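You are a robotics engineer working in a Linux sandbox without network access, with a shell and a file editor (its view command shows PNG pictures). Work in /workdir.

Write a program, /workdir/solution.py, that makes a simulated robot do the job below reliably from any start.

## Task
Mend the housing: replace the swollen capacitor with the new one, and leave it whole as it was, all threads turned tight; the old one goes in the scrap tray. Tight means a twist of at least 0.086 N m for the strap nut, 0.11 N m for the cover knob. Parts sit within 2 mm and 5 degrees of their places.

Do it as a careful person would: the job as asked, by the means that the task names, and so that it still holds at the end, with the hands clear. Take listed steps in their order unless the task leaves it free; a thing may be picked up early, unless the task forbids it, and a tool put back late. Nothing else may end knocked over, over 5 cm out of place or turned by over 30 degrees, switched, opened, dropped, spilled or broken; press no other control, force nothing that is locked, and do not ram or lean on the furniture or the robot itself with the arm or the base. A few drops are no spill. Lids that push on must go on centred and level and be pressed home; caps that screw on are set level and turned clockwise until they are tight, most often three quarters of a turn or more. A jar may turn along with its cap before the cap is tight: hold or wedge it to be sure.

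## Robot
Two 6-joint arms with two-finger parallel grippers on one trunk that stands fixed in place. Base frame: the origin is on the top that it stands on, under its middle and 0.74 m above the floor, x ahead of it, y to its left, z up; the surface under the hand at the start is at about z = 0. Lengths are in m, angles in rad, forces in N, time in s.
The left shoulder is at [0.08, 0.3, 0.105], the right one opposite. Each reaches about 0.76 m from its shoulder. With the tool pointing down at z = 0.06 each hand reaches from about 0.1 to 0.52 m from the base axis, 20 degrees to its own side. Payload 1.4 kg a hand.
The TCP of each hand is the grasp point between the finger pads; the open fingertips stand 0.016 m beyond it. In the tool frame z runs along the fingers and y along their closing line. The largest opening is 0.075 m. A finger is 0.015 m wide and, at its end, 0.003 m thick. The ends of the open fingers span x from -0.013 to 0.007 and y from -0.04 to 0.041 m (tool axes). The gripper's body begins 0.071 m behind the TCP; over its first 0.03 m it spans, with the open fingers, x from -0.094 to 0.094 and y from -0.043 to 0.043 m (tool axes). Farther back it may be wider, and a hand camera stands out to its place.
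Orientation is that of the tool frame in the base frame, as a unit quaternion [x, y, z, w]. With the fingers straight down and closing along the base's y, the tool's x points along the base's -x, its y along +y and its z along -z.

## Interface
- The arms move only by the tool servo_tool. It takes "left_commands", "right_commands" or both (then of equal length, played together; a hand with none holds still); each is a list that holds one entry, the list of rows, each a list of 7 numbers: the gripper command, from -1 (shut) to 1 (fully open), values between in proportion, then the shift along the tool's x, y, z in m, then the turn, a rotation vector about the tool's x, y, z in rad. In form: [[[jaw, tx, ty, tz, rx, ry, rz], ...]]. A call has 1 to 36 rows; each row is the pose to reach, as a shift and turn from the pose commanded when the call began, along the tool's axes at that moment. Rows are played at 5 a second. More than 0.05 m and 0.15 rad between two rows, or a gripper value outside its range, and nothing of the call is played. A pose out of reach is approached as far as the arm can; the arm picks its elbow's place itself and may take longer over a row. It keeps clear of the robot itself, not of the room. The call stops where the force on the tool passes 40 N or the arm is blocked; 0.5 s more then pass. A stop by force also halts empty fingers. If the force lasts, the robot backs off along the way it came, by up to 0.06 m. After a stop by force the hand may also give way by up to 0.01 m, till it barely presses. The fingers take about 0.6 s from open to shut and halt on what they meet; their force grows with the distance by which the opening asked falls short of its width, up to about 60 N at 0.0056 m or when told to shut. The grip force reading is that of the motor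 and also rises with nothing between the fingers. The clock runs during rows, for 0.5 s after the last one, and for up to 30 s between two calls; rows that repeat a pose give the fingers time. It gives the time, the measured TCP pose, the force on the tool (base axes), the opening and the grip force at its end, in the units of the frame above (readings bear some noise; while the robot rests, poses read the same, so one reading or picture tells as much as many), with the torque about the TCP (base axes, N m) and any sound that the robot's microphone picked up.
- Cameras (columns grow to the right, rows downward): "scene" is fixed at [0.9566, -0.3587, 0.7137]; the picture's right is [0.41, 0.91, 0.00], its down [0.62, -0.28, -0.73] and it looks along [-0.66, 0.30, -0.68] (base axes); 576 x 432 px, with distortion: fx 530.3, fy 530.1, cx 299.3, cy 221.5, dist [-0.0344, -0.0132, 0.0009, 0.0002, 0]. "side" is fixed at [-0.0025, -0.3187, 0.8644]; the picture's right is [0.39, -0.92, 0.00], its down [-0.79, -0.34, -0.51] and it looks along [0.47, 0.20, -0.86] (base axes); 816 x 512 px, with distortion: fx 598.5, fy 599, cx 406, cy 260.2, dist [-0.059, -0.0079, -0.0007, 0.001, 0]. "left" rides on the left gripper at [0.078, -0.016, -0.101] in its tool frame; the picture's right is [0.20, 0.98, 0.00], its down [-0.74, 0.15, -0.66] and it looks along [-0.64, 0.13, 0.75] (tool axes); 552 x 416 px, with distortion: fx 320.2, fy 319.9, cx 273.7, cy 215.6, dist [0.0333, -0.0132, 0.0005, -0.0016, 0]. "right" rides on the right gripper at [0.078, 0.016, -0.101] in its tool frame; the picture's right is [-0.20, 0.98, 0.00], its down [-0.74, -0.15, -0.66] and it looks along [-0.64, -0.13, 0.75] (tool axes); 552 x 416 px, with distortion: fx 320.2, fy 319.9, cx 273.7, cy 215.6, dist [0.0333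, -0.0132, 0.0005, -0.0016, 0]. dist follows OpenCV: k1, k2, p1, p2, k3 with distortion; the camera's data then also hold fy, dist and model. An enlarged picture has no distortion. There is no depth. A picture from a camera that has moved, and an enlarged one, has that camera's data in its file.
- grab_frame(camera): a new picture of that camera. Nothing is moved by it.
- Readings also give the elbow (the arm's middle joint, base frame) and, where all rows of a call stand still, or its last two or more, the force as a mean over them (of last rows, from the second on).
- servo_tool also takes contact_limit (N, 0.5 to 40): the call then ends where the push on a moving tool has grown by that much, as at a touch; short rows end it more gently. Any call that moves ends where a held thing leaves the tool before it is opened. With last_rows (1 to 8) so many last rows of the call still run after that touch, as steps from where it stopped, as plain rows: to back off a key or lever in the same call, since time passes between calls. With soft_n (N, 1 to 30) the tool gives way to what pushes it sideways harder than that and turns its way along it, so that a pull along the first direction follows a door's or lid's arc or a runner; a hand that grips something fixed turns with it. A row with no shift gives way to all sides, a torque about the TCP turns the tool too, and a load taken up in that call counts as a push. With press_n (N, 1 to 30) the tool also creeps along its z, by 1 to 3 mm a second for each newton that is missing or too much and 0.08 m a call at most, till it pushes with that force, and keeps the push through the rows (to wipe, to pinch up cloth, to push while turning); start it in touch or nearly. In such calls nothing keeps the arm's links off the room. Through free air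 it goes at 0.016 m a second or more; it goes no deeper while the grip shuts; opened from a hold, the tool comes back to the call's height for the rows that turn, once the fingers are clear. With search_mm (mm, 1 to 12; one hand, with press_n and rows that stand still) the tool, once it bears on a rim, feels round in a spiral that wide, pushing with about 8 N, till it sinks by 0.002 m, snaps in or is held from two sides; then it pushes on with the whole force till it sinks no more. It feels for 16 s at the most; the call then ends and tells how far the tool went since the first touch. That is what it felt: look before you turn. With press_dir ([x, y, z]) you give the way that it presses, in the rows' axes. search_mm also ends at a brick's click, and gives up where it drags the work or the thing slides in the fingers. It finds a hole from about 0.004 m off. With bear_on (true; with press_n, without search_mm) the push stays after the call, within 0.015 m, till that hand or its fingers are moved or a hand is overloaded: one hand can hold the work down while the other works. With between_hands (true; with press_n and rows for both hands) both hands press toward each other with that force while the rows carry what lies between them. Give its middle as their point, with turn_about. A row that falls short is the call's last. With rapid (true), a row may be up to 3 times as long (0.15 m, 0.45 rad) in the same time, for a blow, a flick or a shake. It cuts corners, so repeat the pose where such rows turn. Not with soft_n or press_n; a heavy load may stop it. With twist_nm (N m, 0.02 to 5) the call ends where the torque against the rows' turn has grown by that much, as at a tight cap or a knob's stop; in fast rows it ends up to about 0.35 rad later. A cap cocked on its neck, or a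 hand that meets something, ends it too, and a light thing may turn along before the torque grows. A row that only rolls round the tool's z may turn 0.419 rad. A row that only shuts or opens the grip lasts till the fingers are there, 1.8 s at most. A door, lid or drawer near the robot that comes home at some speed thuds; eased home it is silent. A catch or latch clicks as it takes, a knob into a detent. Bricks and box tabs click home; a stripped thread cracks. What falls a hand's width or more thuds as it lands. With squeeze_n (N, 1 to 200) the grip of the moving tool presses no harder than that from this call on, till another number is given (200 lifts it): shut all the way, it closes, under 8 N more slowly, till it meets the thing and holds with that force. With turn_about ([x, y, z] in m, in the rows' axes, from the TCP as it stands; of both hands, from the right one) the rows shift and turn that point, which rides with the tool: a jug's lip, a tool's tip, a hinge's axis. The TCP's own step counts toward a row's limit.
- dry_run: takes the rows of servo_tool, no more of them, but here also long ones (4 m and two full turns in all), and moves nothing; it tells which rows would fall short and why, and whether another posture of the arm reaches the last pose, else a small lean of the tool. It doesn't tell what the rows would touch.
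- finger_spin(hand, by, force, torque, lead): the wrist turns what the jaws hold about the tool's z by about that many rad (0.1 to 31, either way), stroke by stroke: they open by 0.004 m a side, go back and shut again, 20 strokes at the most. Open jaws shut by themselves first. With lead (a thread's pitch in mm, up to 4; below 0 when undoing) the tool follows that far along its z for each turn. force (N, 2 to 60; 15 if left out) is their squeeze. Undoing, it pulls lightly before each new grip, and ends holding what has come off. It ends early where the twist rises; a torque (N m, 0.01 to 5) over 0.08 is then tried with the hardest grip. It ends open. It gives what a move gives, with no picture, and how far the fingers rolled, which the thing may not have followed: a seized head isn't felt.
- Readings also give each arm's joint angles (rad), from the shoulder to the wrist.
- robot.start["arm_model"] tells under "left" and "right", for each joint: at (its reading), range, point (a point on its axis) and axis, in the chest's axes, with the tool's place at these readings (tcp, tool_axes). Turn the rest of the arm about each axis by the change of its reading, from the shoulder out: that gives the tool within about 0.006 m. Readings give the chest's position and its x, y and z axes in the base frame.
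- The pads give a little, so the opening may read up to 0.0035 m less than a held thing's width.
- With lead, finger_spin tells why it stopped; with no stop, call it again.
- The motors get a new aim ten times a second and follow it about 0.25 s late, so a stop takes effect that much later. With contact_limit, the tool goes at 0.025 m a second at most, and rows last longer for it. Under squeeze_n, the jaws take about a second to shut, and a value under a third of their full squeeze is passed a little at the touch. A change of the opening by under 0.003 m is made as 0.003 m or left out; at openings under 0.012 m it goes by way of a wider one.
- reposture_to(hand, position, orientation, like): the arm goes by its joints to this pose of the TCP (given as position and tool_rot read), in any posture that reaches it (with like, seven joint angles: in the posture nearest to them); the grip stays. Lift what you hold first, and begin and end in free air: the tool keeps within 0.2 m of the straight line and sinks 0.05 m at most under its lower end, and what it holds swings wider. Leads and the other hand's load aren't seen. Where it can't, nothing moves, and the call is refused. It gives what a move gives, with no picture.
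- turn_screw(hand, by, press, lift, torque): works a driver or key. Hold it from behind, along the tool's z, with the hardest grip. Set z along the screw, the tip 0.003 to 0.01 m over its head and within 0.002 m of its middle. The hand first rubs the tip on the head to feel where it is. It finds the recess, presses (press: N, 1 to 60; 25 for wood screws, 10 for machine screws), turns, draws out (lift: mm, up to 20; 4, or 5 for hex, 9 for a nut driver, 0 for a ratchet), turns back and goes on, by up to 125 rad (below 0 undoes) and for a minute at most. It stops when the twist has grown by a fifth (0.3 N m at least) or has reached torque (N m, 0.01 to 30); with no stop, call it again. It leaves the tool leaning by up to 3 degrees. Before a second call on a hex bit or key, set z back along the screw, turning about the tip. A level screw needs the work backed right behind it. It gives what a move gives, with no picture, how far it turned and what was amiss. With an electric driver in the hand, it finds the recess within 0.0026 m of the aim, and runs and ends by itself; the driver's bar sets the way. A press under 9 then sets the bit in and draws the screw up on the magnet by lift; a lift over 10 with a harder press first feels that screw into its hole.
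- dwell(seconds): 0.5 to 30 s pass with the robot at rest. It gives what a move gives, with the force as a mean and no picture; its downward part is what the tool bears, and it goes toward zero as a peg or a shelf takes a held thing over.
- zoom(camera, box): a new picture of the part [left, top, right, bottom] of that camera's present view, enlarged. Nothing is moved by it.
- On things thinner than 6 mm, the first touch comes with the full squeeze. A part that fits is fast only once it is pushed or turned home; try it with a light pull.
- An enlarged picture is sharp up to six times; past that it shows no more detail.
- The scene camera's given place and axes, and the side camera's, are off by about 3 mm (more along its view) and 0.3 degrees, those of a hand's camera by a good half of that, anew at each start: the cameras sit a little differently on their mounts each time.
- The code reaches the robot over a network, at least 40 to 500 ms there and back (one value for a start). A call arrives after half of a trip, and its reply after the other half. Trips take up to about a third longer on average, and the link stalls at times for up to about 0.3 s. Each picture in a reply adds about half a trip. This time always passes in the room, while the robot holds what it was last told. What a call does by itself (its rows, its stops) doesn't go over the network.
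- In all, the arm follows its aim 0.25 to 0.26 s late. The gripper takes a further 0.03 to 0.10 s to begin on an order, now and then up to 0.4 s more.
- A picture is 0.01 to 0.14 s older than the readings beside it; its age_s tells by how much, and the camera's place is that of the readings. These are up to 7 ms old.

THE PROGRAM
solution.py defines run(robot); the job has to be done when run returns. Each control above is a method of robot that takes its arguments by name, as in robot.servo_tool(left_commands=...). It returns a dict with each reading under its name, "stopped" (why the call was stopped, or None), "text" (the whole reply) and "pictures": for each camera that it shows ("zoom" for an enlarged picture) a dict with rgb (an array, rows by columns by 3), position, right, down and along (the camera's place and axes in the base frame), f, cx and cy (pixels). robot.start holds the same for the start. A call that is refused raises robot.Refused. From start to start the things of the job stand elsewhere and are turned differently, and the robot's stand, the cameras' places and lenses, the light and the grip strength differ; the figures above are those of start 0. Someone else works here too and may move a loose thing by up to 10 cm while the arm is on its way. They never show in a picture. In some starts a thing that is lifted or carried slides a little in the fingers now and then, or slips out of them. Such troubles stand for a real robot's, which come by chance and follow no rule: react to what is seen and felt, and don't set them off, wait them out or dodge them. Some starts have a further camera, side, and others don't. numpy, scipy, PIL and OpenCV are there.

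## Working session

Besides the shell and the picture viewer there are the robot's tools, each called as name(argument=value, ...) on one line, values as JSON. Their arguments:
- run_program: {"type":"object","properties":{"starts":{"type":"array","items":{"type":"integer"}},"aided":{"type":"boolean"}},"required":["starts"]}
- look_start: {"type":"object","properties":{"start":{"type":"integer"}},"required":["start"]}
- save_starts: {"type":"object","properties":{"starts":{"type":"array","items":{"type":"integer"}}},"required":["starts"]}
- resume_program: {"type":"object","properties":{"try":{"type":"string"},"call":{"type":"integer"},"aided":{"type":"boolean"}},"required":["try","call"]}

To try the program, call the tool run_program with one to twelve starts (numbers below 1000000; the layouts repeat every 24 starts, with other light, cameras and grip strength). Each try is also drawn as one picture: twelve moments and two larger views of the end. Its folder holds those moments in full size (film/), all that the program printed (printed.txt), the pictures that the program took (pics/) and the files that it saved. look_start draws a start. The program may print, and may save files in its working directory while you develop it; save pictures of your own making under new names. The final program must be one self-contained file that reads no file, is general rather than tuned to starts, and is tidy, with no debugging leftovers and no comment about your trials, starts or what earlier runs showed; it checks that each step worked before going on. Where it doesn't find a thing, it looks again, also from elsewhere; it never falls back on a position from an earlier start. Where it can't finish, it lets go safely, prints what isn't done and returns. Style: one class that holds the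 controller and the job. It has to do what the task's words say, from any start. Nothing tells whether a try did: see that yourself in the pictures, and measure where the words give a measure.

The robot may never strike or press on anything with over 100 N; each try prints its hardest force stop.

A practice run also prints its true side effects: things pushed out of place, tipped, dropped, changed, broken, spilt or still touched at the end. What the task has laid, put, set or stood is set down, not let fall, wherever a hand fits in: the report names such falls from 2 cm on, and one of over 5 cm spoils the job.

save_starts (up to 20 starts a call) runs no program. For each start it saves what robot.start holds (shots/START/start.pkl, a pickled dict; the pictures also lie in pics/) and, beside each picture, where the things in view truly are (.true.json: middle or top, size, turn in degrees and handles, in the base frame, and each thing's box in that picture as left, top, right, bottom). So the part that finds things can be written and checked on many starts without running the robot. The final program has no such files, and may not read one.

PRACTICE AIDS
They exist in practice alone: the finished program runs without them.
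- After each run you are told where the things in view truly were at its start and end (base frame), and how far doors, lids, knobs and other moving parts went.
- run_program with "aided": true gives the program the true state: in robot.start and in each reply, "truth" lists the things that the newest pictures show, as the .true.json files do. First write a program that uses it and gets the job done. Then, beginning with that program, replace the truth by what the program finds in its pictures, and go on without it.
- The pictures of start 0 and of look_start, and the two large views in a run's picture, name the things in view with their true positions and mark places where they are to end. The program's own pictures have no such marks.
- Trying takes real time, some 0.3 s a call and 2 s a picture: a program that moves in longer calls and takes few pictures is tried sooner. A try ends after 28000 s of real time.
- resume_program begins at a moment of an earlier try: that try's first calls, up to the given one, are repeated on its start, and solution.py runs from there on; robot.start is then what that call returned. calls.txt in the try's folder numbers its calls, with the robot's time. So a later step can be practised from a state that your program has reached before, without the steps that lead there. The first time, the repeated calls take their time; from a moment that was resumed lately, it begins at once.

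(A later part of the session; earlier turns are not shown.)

```bash
cd /workdir && cat src/e_control.py src/f_plan.py
```

```text
# ------------------------------------------------------------------ the job

class Unfinished(Exception):
    """The job cannot go on."""


class Mishap(Exception):
    """A step went wrong and may be tried again."""


# What the readings miss, and where the housing stands: the joints' offsets, ripple and play, the shift and tilt of the arm's
# foot, the shift of the hand off its roll axis, the turn of its camera about the fingertips, and the housing's x, y and yaw.
BEND, FOOT, HAND, CAMERA, SITE = slice(0, 19), slice(19, 24), slice(24, 27), slice(27, 30), slice(30, 33)
FIX_DOUBT = np.r_[np.r_[1.2, 1.2, 1.2, 2, 2, 3, [0.25] * 12, 0.05] * DEG, [5 * MM] * 3, [0.7 * DEG] * 2,
                  MM, MM, 0.3 * MM, [0.2 * DEG] * 3, 4 * MM, 4 * MM, 0.05]
FLEX = np.array([0, 0.05, 0.12, 0.33, 1.1, 0]) * DEG  # how far each joint gives for each N m
PLAY = np.array([-0.12, 0, 0, 0, 0, 0]) * DEG  # how far each joint stays behind its motor
SLACK = np.array([3.5, 6.5, 9, 5.5, 2, 4]) * 1e-3  # how far each joint trails its command
STRETCHED = 0.9  # the angle of the elbow under which the arm is slow to settle
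ROLLS = np.array([0, 0.5, -0.5, 1, -1, 1.3, -1.3, 1.55, -1.55, 1.8, -1.8])  # yaws of the hand from the outward direction
WIDE = 0.075
HOVER = 0.024  # the height over a part of the housing at which the hand arrives and leaves
# Where a part is tried, round the place at which its seat is seen.
PROBES = [CENTRE] + [radius * MM * level(turn * 2 * np.pi / count) for radius, count in ((1.1, 6), (2.1, 9)) for turn in range(count)]


class Job:
    def __init__(self, robot):
        self.robot = robot
        self.reading = robot.start
        self.arms = {side: self.read_arm(side) for side in ("left", "right")}
        self.arm = self.arms["right"]
        self.things = {}
        self.held = None
        self.sightings = []
        self.reserved = {}
        self.cells = lattice((0.15, 0), 0.7, 0.005)
        self.bare = np.zeros(len(self.cells), bool)
        self.yaw_known = False

    # -------------------------------------------------------------- readings

    def read_arm(self, side):
        start = self.robot.start
        model = start["arm_model"][side]
        chest = pose(start["chest position"], np.array(start["chest axes"], float).T)
        limits = np.array(model["range"])[JOINTS]
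        tool = pose(model["tcp"], Rotation.from_matrix(np.array(model["tool_axes"]).T).as_matrix())
        arm = SimpleNamespace(side=side, at=np.array(model["at"])[JOINTS], low=limits[:, 0], high=limits[:, 1],
                              points=carry(chest, np.array(model["point"])[JOINTS]), tool=chest @ tool,
                              axes=unit(np.array(model["axis"])[JOINTS]) @ chest[:3, :3].T, lens=make_view(start["pictures"][side]),
                              lens_shift=np.zeros(3), jaw=1.0, sense=0.0, lead=np.zeros(6), guess=0 * FIX_DOUBT, fix=0 * FIX_DOUBT)
        arm.mount = inverse(self.read_pose(arm)) @ arm.lens.pose
        arm.skin = hand_skin(arm.mount)
        return arm

    def value(self, name, arm=None):
        return np.asarray(self.reading[f"{(arm or self.arm).side}_{name}"], float)

    def joints(self, arm=None):
        return self.value("joint angles", arm)[JOINTS]

    def gap(self):
        return float(self.value("finger_gap"))

    def read_pose(self, arm=None):
        arm = arm or self.arm
        return pose(self.value("position", arm), chain(arm, self.joints(arm))[0][:3, :3])

    def fine_joints(self):
        """The joint readings, refined by the finer reading of the hand's position."""
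        q = self.joints()
        tool, points, axes = chain(self.arm, q)
        return q + np.linalg.pinv(jacobian(tool[:3, 3], points, axes)[:3], 0.05) @ (self.value("position") - tool[:3, 3])

    def bending(self, q, sense):
        """How the corrections of the joints act on their angles."""
        return np.c_[np.eye(6), np.diag(np.sin(2 * q)), np.diag(np.cos(2 * q)), np.eye(6)[0] * sense]

    def true_arm(self, q, sense=None):
        """The arm's model with the corrections that hold near this posture."""
        arm, sense = self.arm, self.arm.sense if sense is None else sense
        error = FLEX * gravity_torques(*chain(arm, q)) + PLAY * sense + self.bending(q, sense) @ arm.fix[BEND]
        foot = nudged(pose(arm.points[0]), np.r_[arm.fix[FOOT], 0]) @ pose(-arm.points[0])
        return SimpleNamespace(at=arm.at - error, points=carry(foot, arm.points), axes=arm.axes @ foot[:3, :3].T,
                               tool=foot @ arm.tool @ pose(arm.fix[HAND]), low=arm.low, high=arm.high)

    def true_chain(self, q, sense=None):
        return chain(self.true_arm(q, sense), q)

    def true_pose(self, q, read, sense):
        return self.true_chain(q, sense)[0] @ inverse(chain(self.arm, q)[0]) @ read

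    def tool(self):
        """Where the hand truly is, as far as is known."""
        return self.true_pose(self.joints(), self.read_pose(), self.arm.sense)

    def camera_mount(self):
        return pose(TIP, rot(self.arm.fix[CAMERA])) @ pose(self.arm.lens_shift - TIP) @ self.arm.mount

    def housing(self):
        x, y, yaw = self.arm.fix[SITE]
        return upright((x, y, 0), yaw)

    def outward(self, point):
        return heading(point - self.arm.points[0])

    def hand_yaw(self):
        tool = self.tool()
        out = self.outward(tool[:3, 3])
        return out + wrap(facing(tool) - out)

    def reach(self, points, arm=None):
        """How far points lie from the arm's base, seen from above."""
        return np.linalg.norm((points - (arm or self.arm).points[0])[..., :2], axis=-1)

    def joints_for(self, goal, near=None, margin=0.04):
        """The joint readings at which the hand truly is at goal, or None."""
        arm, q = self.arm, near
        if near is None:
            out, q = self.outward(goal[:3, 3]), arm.at.copy()
            q[0] += arm.axes[0, 2] * wrap(out - self.outward(arm.tool[:3, 3]))
            q[5] += np.sign(arm.axes[5, 2]) * wrap(facing(goal) - out)
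            if not arm.low[5] - 0.5 < q[5] < arm.high[5] + 0.5:
                return None
        for _ in range(2):
            q = solve_joints(self.true_arm(q), goal, q, margin)
            if q is None:
                break
        return q

    # -------------------------------------------------------------- learning the arm's errors

    def note(self, view, place, information, flat=False):
        """Take a sighting of the housing, or of something flat on the table, into the arm's corrections."""
        turn = np.kron(np.eye(2), view.pose[:3, :3])
        self.sightings.append(SimpleNamespace(q=view.q, sense=view.sense, read=view.read, flat=flat,
                                              seen=inverse(view.pose) @ place, information=turn.T @ information @ turn))
        self.calibrate(view.q)
        self.place_view(view)
        return view.pose @ self.sightings[-1].seen

    def calibrate(self, near):
        """Fit the corrections to all sightings, trusting most the recent ones from postures like this one."""
        arm = self.arm
        for _ in range(3):
            normal = np.diag(1 / FIX_DOUBT ** 2)
            target = normal @ (arm.guess - arm.fix)
            for age, sighting in enumerate(self.sightings[::-1]):
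                tool, points, axes = self.true_chain(sighting.q, sighting.sense)
                tool = tool @ inverse(chain(arm, sighting.q)[0]) @ sighting.read
                camera = tool @ self.camera_mount()
                place = camera @ sighting.seen
                by_joints = jacobian(place[:3, 3], points, axes)
                by_turn = jacobian(place[:3, 3], carry(tool, TIP), tool[:3, :3].T)
                by_tilt = jacobian(place[:3, 3], points[:1], np.eye(3)[:2])
                rates = np.c_[by_joints @ self.bending(sighting.q, sighting.sense), np.eye(6)[:, :3], by_tilt,
                              np.eye(6)[:, :3] @ tool[:3, :3], by_turn, -np.eye(6)[:, [0, 1, 5]] * (not sighting.flat)]
                turn = np.kron(np.eye(2), camera[:3, :3])
                spread = np.linalg.inv(turn @ sighting.information @ turn.T + 1e-3 * np.eye(6))
                slack = (0.01 + min(0.09, 0.3 * np.abs(sighting.q - near).max() + 0.02 * age)) * DEG
                doubt = [1, 1, 0.7 * MM, 0.5 * DEG, 0.5 * DEG, 10] if sighting.flat else [0.1 * MM] * 3 + [0.1 * DEG] * 3
                weight = np.linalg.inv(spread + by_joints @ by_joints.T * slack ** 2 + np.diag(doubt) ** 2)
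                error = difference(flattened(place) if sighting.flat else self.housing(), place)
                sighting.misfit = error @ weight @ error
                weight /= 1 + sighting.misfit / 60
                normal += rates.T @ weight @ rates
                target += rates.T @ weight @ error
            arm.fix += np.linalg.solve(normal, target)

    def move_housing(self, place):
        """Take it that the housing now stands at this place, and keep what its sightings have taught."""
        place = flattened(place)
        change = inverse(self.housing()) @ place
        for sighting in self.sightings:
            if not sighting.flat:
                sighting.seen = sighting.seen @ change
        step = np.r_[place[:2, 3], heading(place[:3, 0])] - self.arm.fix[SITE]
        self.arm.guess[SITE] += step
        self.arm.fix[SITE] += step

    # -------------------------------------------------------------- moving

    def command(self, rows, bound=False, **options):
        """Play rows, and keep track of how far each joint's command leads the joint; bound: something holds the hand."""
        arm, before = self.arm, self.fine_joints()
        aim = chain(arm, before + arm.lead)[0] @ pose(rows[-1][1:4], rot(rows[-1][4:]))
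        self.reading = self.robot.servo_tool(**{f"{arm.side}_commands": [rows]}, **options)
        stopped = self.reading["stopped"]
        aimed = None if stopped else solve_joints(arm, aim, self.joints(), -0.1)
        if not stopped and (aimed is None or aimed[2] < STRETCHED or not bound and (np.abs(aimed - self.joints()) > SLACK + 0.02).any()):
            self.come_to_rest()
        after = self.fine_joints()
        arm.sense = float(np.clip(arm.sense + (after[0] - before[0]) / 0.003, -1, 1))
        arm.lead = np.zeros(6) if aimed is None else aimed - after
        if not bound:
            arm.lead = np.clip(arm.lead, -SLACK, SLACK)
        if self.held and self.gap() < 0.4 * self.held.width:
            name = self.held.name
            self.lose(self.held)
            raise Mishap(f"the {name} slipped out of the fingers")
        if stopped and "twist_nm" not in options:
            raise Mishap(f"a move was cut short: {stopped}")
        return stopped

    def come_to_rest(self):
        for _ in range(6):
            before, self.reading = self.value("position"), self.robot.dwell(seconds=0.5)
            if np.linalg.norm(self.value("position") - before) < 0.8 * MM:
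                break

    def play(self, path, jaw=None, **options):
        """Move through these joint readings, taking up the joints' slack, after setting the jaw if that is given."""
        arm, rows, stopped = self.arm, [], None
        last, lead, poses = self.fine_joints(), np.clip(arm.lead, -SLACK, SLACK), []
        for q in path:
            lead, last = np.clip(lead + 1.5 * (q - last), -SLACK, SLACK), q
            poses.append(chain(arm, np.clip(q + lead, arm.low, arm.high))[0])
        if jaw is not None:
            arm.jaw, rows = jaw, [[jaw, 0, 0, 0, 0, 0, 0]]
        while (poses or rows) and not stopped:
            origin, last, turn = inverse(chain(arm, self.fine_joints() + arm.lead)[0]), np.eye(4), np.zeros(3)
            while poses:
                step = difference(origin @ poses[0], last)
                count = int(max(np.linalg.norm(step[:3]) / 0.048, np.linalg.norm(step[3:]) / (0.44 if "rapid" in options else 0.148))) + 1
                if len(rows) + count > 36:
                    break
                for k in range(count):
                    row = nudged(last, step * (k + 1) / count)
                    turn = unwound(rotvec(row), turn)
                    rows.append([arm.jaw, *row[:3, 3].tolist(), *turn.tolist()])
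                last = origin @ poses.pop(0)
            stopped, rows = self.command(rows, **options), []
        return stopped

    def straight(self, goal, pace=0.03, start=None, near=None, margin=0.005):
        """Joint readings along a straight line to goal, or None where the arm cannot follow it."""
        start, near = (self.tool(), self.joints()) if start is None else (start, near)
        step = difference(goal, start)
        count = int(max(np.linalg.norm(step[:3]) / pace, np.linalg.norm(step[3:]) / min(0.13, 20 * pace))) + 1
        path = []
        for k in range(count):
            near = self.joints_for(nudged(start, step * (k + 1) / count), near, margin)
            if near is None:
                return None
            path.append(near)
        return path

    def slide(self, goal, pace=0.02, **options):
        path = self.straight(goal, pace)
        if path is None:
            raise Mishap("a place is out of the arm's reach")
        return self.play(path, **options)

    def rise(self, height):
        """Lift the hand straight up, as far toward this height as the arm can."""
        paths = (self.straight(shifted(self.tool(), share * height * EZ), 0.01) for share in (1, 0.8, 0.6, 0.3))
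        self.play(next(filter(None, paths), []))

    def off(self, goal):
        """How far the fingertips are from where this pose has them."""
        return np.linalg.norm(carry(self.tool(), TIP) - carry(goal, TIP))

    def settle(self, goal, tolerance=0.5 * MM, tries=3):
        """Creep to goal until the hand rests within tolerance of it."""
        for _ in range(tries):
            error = difference(goal, self.tool())
            if np.linalg.norm(error[:3]) + 0.03 * np.linalg.norm(error[3:]) < tolerance:
                break
            self.slide(goal, 0.01)

    def sweep(self, q0, q1):
        """Joint readings in even steps from one posture to another."""
        fine = [chain(self.arm, q0 + (q1 - q0) * share)[0] for share in np.linspace(0, 1, 9)]
        steps = np.array([difference(b, a) for a, b in zip(fine, fine[1:])])
        length = max(np.linalg.norm(steps[:, :3], axis=1).max() / 0.04, np.linalg.norm(steps[:, 3:], axis=1).max() / 0.13)
        count = int(max(8 * length, np.abs(q1 - q0).max() / 0.16)) + 1
        return [q0 + (q1 - q0) * (k + 1) / count for k in range(count)]

    def set_jaw(self, opening=None, **options):
        """Open the fingers to this width, or shut them."""
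        self.play([], jaw_for(opening), **options)

    # -------------------------------------------------------------- planning moves

    def place(self, thing):
        frames = {"table": lambda: np.eye(4), "housing": self.housing, "hand": self.tool}
        return frames[thing.holder]() @ thing.local

    def middle(self, thing):
        return carry(self.place(thing), thing.kind.middle)

    def home(self, thing):
        return self.housing() @ thing.seat

    def solids(self, thing, place=None):
        place = self.place(thing) if place is None else place
        return [(place @ local, size) for local, size in thing.kind.solids]

    def foot(self, arm):
        x, y, _ = arm.points[0] / MM
        return [brick(x, y, 80, 200, 0, 12), drum(x, y, 55, 0, 160)]

    def links(self, arm):
        return [(pose(point), np.array([LINK])) for point in link_points(chain(arm, self.joints(arm))[1])]

    def obstacles(self, ignored=None):
        """All that the working arm has to keep clear of; its own foot comes first."""
        idle = next(arm for arm in self.arms.values() if arm is not self.arm)
        hand = [(self.read_pose(idle) @ place, size) for place, size in (brick(-5, 0, 215, 140, -160, -35), brick(-20, 0, 85, 120, -35, 25))]
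        mast = [(place, size + 0.015) for place, size in MAST]
        things = [thing for thing in self.things.values() if thing.holder != "hand" and thing is not ignored]
        return self.foot(self.arm) + self.foot(idle) + self.links(idle) + hand + mast + [solid for thing in things for solid in self.solids(thing)]

    def hand_points(self, opening):
        return self.arm.skin[:, :3] + self.arm.skin[:, 3:] * EY * opening / 2

    def room(self, q, points, solids):
        """At this posture, how far these points of the hand and the arm's links stay from the solids and from the table."""
        tool, joints, _ = self.true_chain(q)
        points = carry(tool, points)
        return np.array([min(clearance(points, solids), clearance(link_points(joints), solids[2:], LINK + 0.03) - LINK), points[:, 2].min()])

    def access(self, goal, lift, opening, solids, margin, floor=2.5 * MM, elbow=0.0):
        """Whether the hand can come to goal in a straight line from this shift off it, with the elbow bent by at least this much."""
        points, need = self.hand_points(opening), (margin, floor)
        at_goal = carry(goal, points)
        q = self.joints_for(goal) if at_goal[:, 2].min() >= floor and clearance(at_goal, solids, margin) >= margin else None
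        if q is None or q[2] < elbow:
            return False
        path = self.straight(shifted(goal, lift), 0.015, goal, q, 0.03)
        return path is not None and all((self.room(step, points, solids) >= need).all() for step in [q] + path)

    def within_reach(self, goal):
        """The goal, drawn in by the few millimetres that bring it and the way to it within the arm's reach."""
        options = (shifted(goal, -step * level(self.outward(goal[:3, 3]))) for step in np.arange(0, 0.011, 0.002))
        return next((option for option in options if self.straight(option, margin=0.02)), goal)

    def steepest(self, point, roll=0.0):
        """The most upright pose in which the hand comfortably reaches a point, or None."""
        out = self.outward(point)
        goals = (tool_down(point, out + roll, lean, out) for lean in np.arange(0, 1.5, 0.1))
        return next((goal for goal in goals if self.joints_for(goal, margin=0.06) is not None), None)

    def detours(self, q):
        """Postures that lie above this one or nearer to the arm's base."""
        tool = self.true_chain(q)[0]
        point, out = tool[:3, 3], self.outward(tool[:3, 3])
        roll, base, radius = np.clip(wrap(facing(tool) - out), -1.8, 1.8), self.arm.points[0] * (1, 1, 0), self.reach(point)
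        places = [(radius, point[2] + 0.05, roll), (min(radius, 0.5), 0.16, roll), (min(radius, 0.45), 0.23, roll), (0.25, 0.2, roll),
                  (0.3, 0.3, roll), (0.28, 0.42, roll), (0.15, 0.17, roll), (0.15, 0.17, np.copysign(1.5, roll)), (0.14, 0.24, 0)]
        goals = [self.steepest(base + distance * level(out) + height * EZ, turn) for distance, height, turn in places]
        postures = [self.joints_for(goal) for goal in [shifted(tool, 0.03 * EZ), shifted(tool, 0.08 * EZ)] + goals if goal is not None]
        return [posture for posture in postures if posture is not None]

    def route(self, goal):
        """Joint readings along a clear way to this pose, or None."""
        start, end, solids, points = self.joints(), self.joints_for(goal, margin=0.01), self.obstacles(), self.hand_points(self.gap())
        if end is None:
            return None
        if self.held:
            points = np.vstack([points, carry(self.held.local, self.held.kind.skin)])
        ends = [(self.true_chain(q)[0][:3, 3], self.room(q, points, solids) - MM) for q in (start, end)]

        def free(q):
            tip = self.true_chain(q)[0][:3, 3]
            need = np.min([room + 0.25 * max(0, np.linalg.norm(tip - at) - 0.035) for at, room in ends] + [(0.016, 0.025)], axis=0)
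            return (self.room(q, points, solids) >= need).all()

        @cache
        def clear(a, b):
            return all(map(free, np.linspace(nodes[a], nodes[b], 3 * len(self.sweep(nodes[a], nodes[b])) + 1)[1:]))

        nodes = np.array([start, end])
        if not clear(0, 1):
            nodes = np.array([start, end, *filter(free, self.detours(start) + self.detours(end))])
        lengths = np.linalg.norm((nodes[:, None] - nodes) * (1, 1, 1, 1, 1, 0.5), axis=2) + 0.05
        while (before := dijkstra(lengths, indices=0, return_predecessors=True)[1])[1] >= 0:
            legs = [(before[1], 1)]
            while legs[0][0]:
                legs.insert(0, (before[legs[0][0]], legs[0][0]))
            blocked = next((leg for leg in legs if not clear(*leg)), None)
            if blocked is None:
                return [q for a, b in legs for q in self.sweep(nodes[a], nodes[b]) + [nodes[b]]][:-1]
            lengths[blocked] = np.inf
        return None

    def travel(self, goal):
        path = self.route(goal)
        if path is None:
            raise Mishap("there is no clear way for the arm")
        self.play(path)

    def approach(self, goals, off=None):
        """Go to the first of these poses to which there is a clear way, or to the shift off(pose) from it; gives that pose or None."""
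        for goal in islice(goals, 8):
            path = self.route(shifted(goal, off(goal)) if off else goal)
            if path is not None:
                self.play(path)
                return goal
        return None

    def vantages(self, point, distance, rolls=ROLLS):
        """Poses from which the hand's camera looks down on a point from beyond the fingertips, the best first."""
        out, solids, options = self.outward(point), self.obstacles(), []
        for roll in rolls:
            for lean in np.arange(0.0, 1.3, 0.12):
                goal = tool_down(point, out + roll, lean, out) @ pose((-0.005, 0, -distance))
                if self.access(goal, CENTRE, WIDE, solids, 0.02) and carry(goal, self.hand_points(WIDE))[:, 2].min() > 0.035:
                    options.append((unit((goal @ self.arm.mount)[:3, 3] - point)[2] - 0.06 * abs(roll), goal))
                    break
        return [goal for _, goal in sorted(options, key=lambda option: -option[0])]

    def depth_within(self, region):
        """For each cell of the table, how far it lies inside a region of cells."""
        return cv2.distanceTransform(region.reshape(int(len(region) ** 0.5), -1).astype(np.uint8), cv2.DIST_L2, 5).ravel() * 0.005

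    def workspace(self):
        """The cells of the table from which the hand can take things: in its reach, and not behind the mast."""
        base, span = self.arm.points[0] * (1, 1, 0), self.reach(self.cells)
        rays = self.cells - base
        nearest = base + (rays @ -base / (span ** 2 + 1e-9)).clip(0, 1)[:, None] * rays
        return (np.linalg.norm(nearest, axis=1) > 0.1) & (self.reach(self.cells * (1, -1, 1)) > 0.12) & (span > 0.1) & (span < 0.57)

    def spots(self, thing, near):
        """Bare places on the table where this thing can be left, the handiest first."""
        room = self.depth_within(self.bare)
        radius, span = np.linalg.norm(thing.kind.size[:2]) / 2 if thing.kind.period else thing.kind.size[0] / 2, self.reach(self.cells)
        usable = (room > radius + 0.012) & (span > 0.15) & (span < 0.5)
        points, room, span = self.cells[usable], room[usable], span[usable]
        for solid in self.obstacles(thing) + [solid for name, (_, solids) in self.reserved.items() if name != thing.name for solid in solids]:
            room = np.min([room] + [distances(points + height * EZ, solid) for height in (0.002, 0.02, 0.07)], axis=0)
        room -= radius
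        scores = 2 * room.clip(max=0.045) - np.linalg.norm(points - near * (1, 1, 0), axis=1) - 2 * (np.abs(span - 0.3) - 0.06).clip(0)
        scores += 1.5 * self.depth_within(self.workspace())[usable].clip(max=0.1)
        return points[peaks(points, np.where(room > 0.014, scores, -np.inf), 0.03, -np.inf, 40)] if len(points) else points

    def resting(self, thing, turn, spot):
        """The place in which the thing, turned this way, rests with its middle over a spot."""
        middle = turn @ thing.kind.middle
        return pose(spot - np.r_[middle[:2], (thing.kind.skin @ turn[2]).min()], turn)

    def landings(self, thing, grip, up, spots, opening, margin=0.008):
        """Poses in which the hand can leave a thing that it holds at grip on these spots, with its own direction up pointing up."""
        solids, hand = self.obstacles(thing), raising(up) @ grip[:3, :3]
        keep_clear = [points for name, (points, _) in self.reserved.items() if name != thing.name and len(points)]
        for spot in spots:
            for roll in np.r_[ROLLS, 2.05, -2.05]:
                turn = rot(EZ * (self.outward(spot) + roll - facing(hand))) @ raising(up)
                place = self.resting(thing, turn, spot)
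                if any(clearance(points, self.solids(thing, place)) < 0.012 for points in keep_clear):
                    break
                goal = place @ grip
                if self.access(goal, self.backing(goal), opening, solids, margin, 0):
                    yield goal

    def backing(self, goal):
        """The shift by which the hand draws back from a thing on the table."""
        return 0.042 * unit(EZ - 0.6 * goal[:3, 2])

    def holds(self, thing, place, leans=None):
        """Poses in which the hand holds an upright thing as it has to for fitting it."""
        point = carry(place, thing.kind.hold * EZ)
        yaws = heading(place[:3, 1]) + np.array([0, np.pi]) if thing.kind.period else self.outward(point) + ROLLS
        return (tip_at(point, yaw, lean) for lean in leans or thing.kind.leans for yaw in yaws)

    def fits_seat(self, thing, goal, margin=0.2 * MM):
        """Whether the hand can bring the thing to its seat, or take it from there, in this pose."""
        kind = thing.kind
        return self.access(goal, (max(kind.entry + 0.008, HOVER) + kind.rest) * EZ, kind.opening, self.obstacles(thing), margin)

    def turning_range(self, thing):
        """The lean, and the first and last yaw, of the longest stroke round a thread that has room to spare at both its ends."""
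        point = carry(self.home(thing), thing.kind.hold * EZ)
        yaws, best = self.outward(point) + np.linspace(-1.85, 1.85, 21), (0.5, None)
        for rank, lean in enumerate(thing.kind.leans):
            first = None
            for yaw in yaws:
                if self.fits_seat(thing, tip_at(point, yaw, lean), 3.5 * MM):
                    first = yaw if first is None else first
                    best = max(best, (yaw - first - 0.3 * rank, (lean, first, yaw)), key=lambda entry: entry[0])
                elif not self.fits_seat(thing, tip_at(point, yaw, lean)):
                    first = None
            if best[0] > 3.4 - 0.3 * rank:
                break
        if best[1] is None:
            raise Unfinished(f"the hand has no room to turn the {thing.name}")
        return best[1]

    def rough_grips(self, thing):
        """Ways to pick up a thing as it lies: pose, width and opening, with those first that let the hand stand it up."""
        place, kind, middle = self.place(thing), thing.kind, self.middle(thing)
        point, down, options = carry(place, (kind.middle + kind.hold * EZ) / 2), -place[:3, 2], []
        if kind.period:
            axes = [(place[:3, k], kind.width if k == 0 else kind.size[k]) for k in range(3) if abs(place[2, k]) < 0.5]
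        elif abs(down[2]) > 0.8:
            axes = [(level(self.outward(point) + turn), kind.width) for turn in np.arange(4) * np.pi / 4]
        else:
            axes = [(unit(np.cross(EZ, down)), kind.width), (down, kind.size[2])]
        skews, leans = np.array([0, 8, -8, 16, -16, 23, -23, 30, -30]) * DEG, np.array([0, 10, 20, 28, 34, 40, 45, 49, 51, 53, 56, 58]) * DEG
        for (axis, width), side, skew, lean in product(axes, (1, -1), skews, leans):
            yaw = heading(axis) + side * np.pi / 2 + skew
            hand = rot(-level(yaw) * side * np.arcsin(axis[2]) / 2) @ tool_down(CENTRE, yaw, lean)[:3, :3]
            slant = np.arccos(hand[:, 2] @ down)
            cost = abs(slant - 39 * DEG) if slant < 42 * DEG else 0.5 + 0.3 * lean + 0.3 * (level(yaw) @ down < -0.7)
            cost = {1: abs(lean - 0.8), -1: abs(lean - 0.2)}.get(int(down[2] / 0.8), cost) + 2 * abs(skew)
            for rise, short in product((0.003, 0.006, 0.009), (0.0, 0.007)):
                tip = (middle if abs(axis @ down) > 0.8 else point) + rise * EZ - short * level(yaw)
                options.append((cost + 30 * rise + 80 * short, pose(tip - 0.009 * hand[:, 2], hand), width, min(WIDE, width + 0.016 + 0.025 * abs(skew))))
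        return [option[1:] for option in sorted(options, key=lambda option: option[0])]
```

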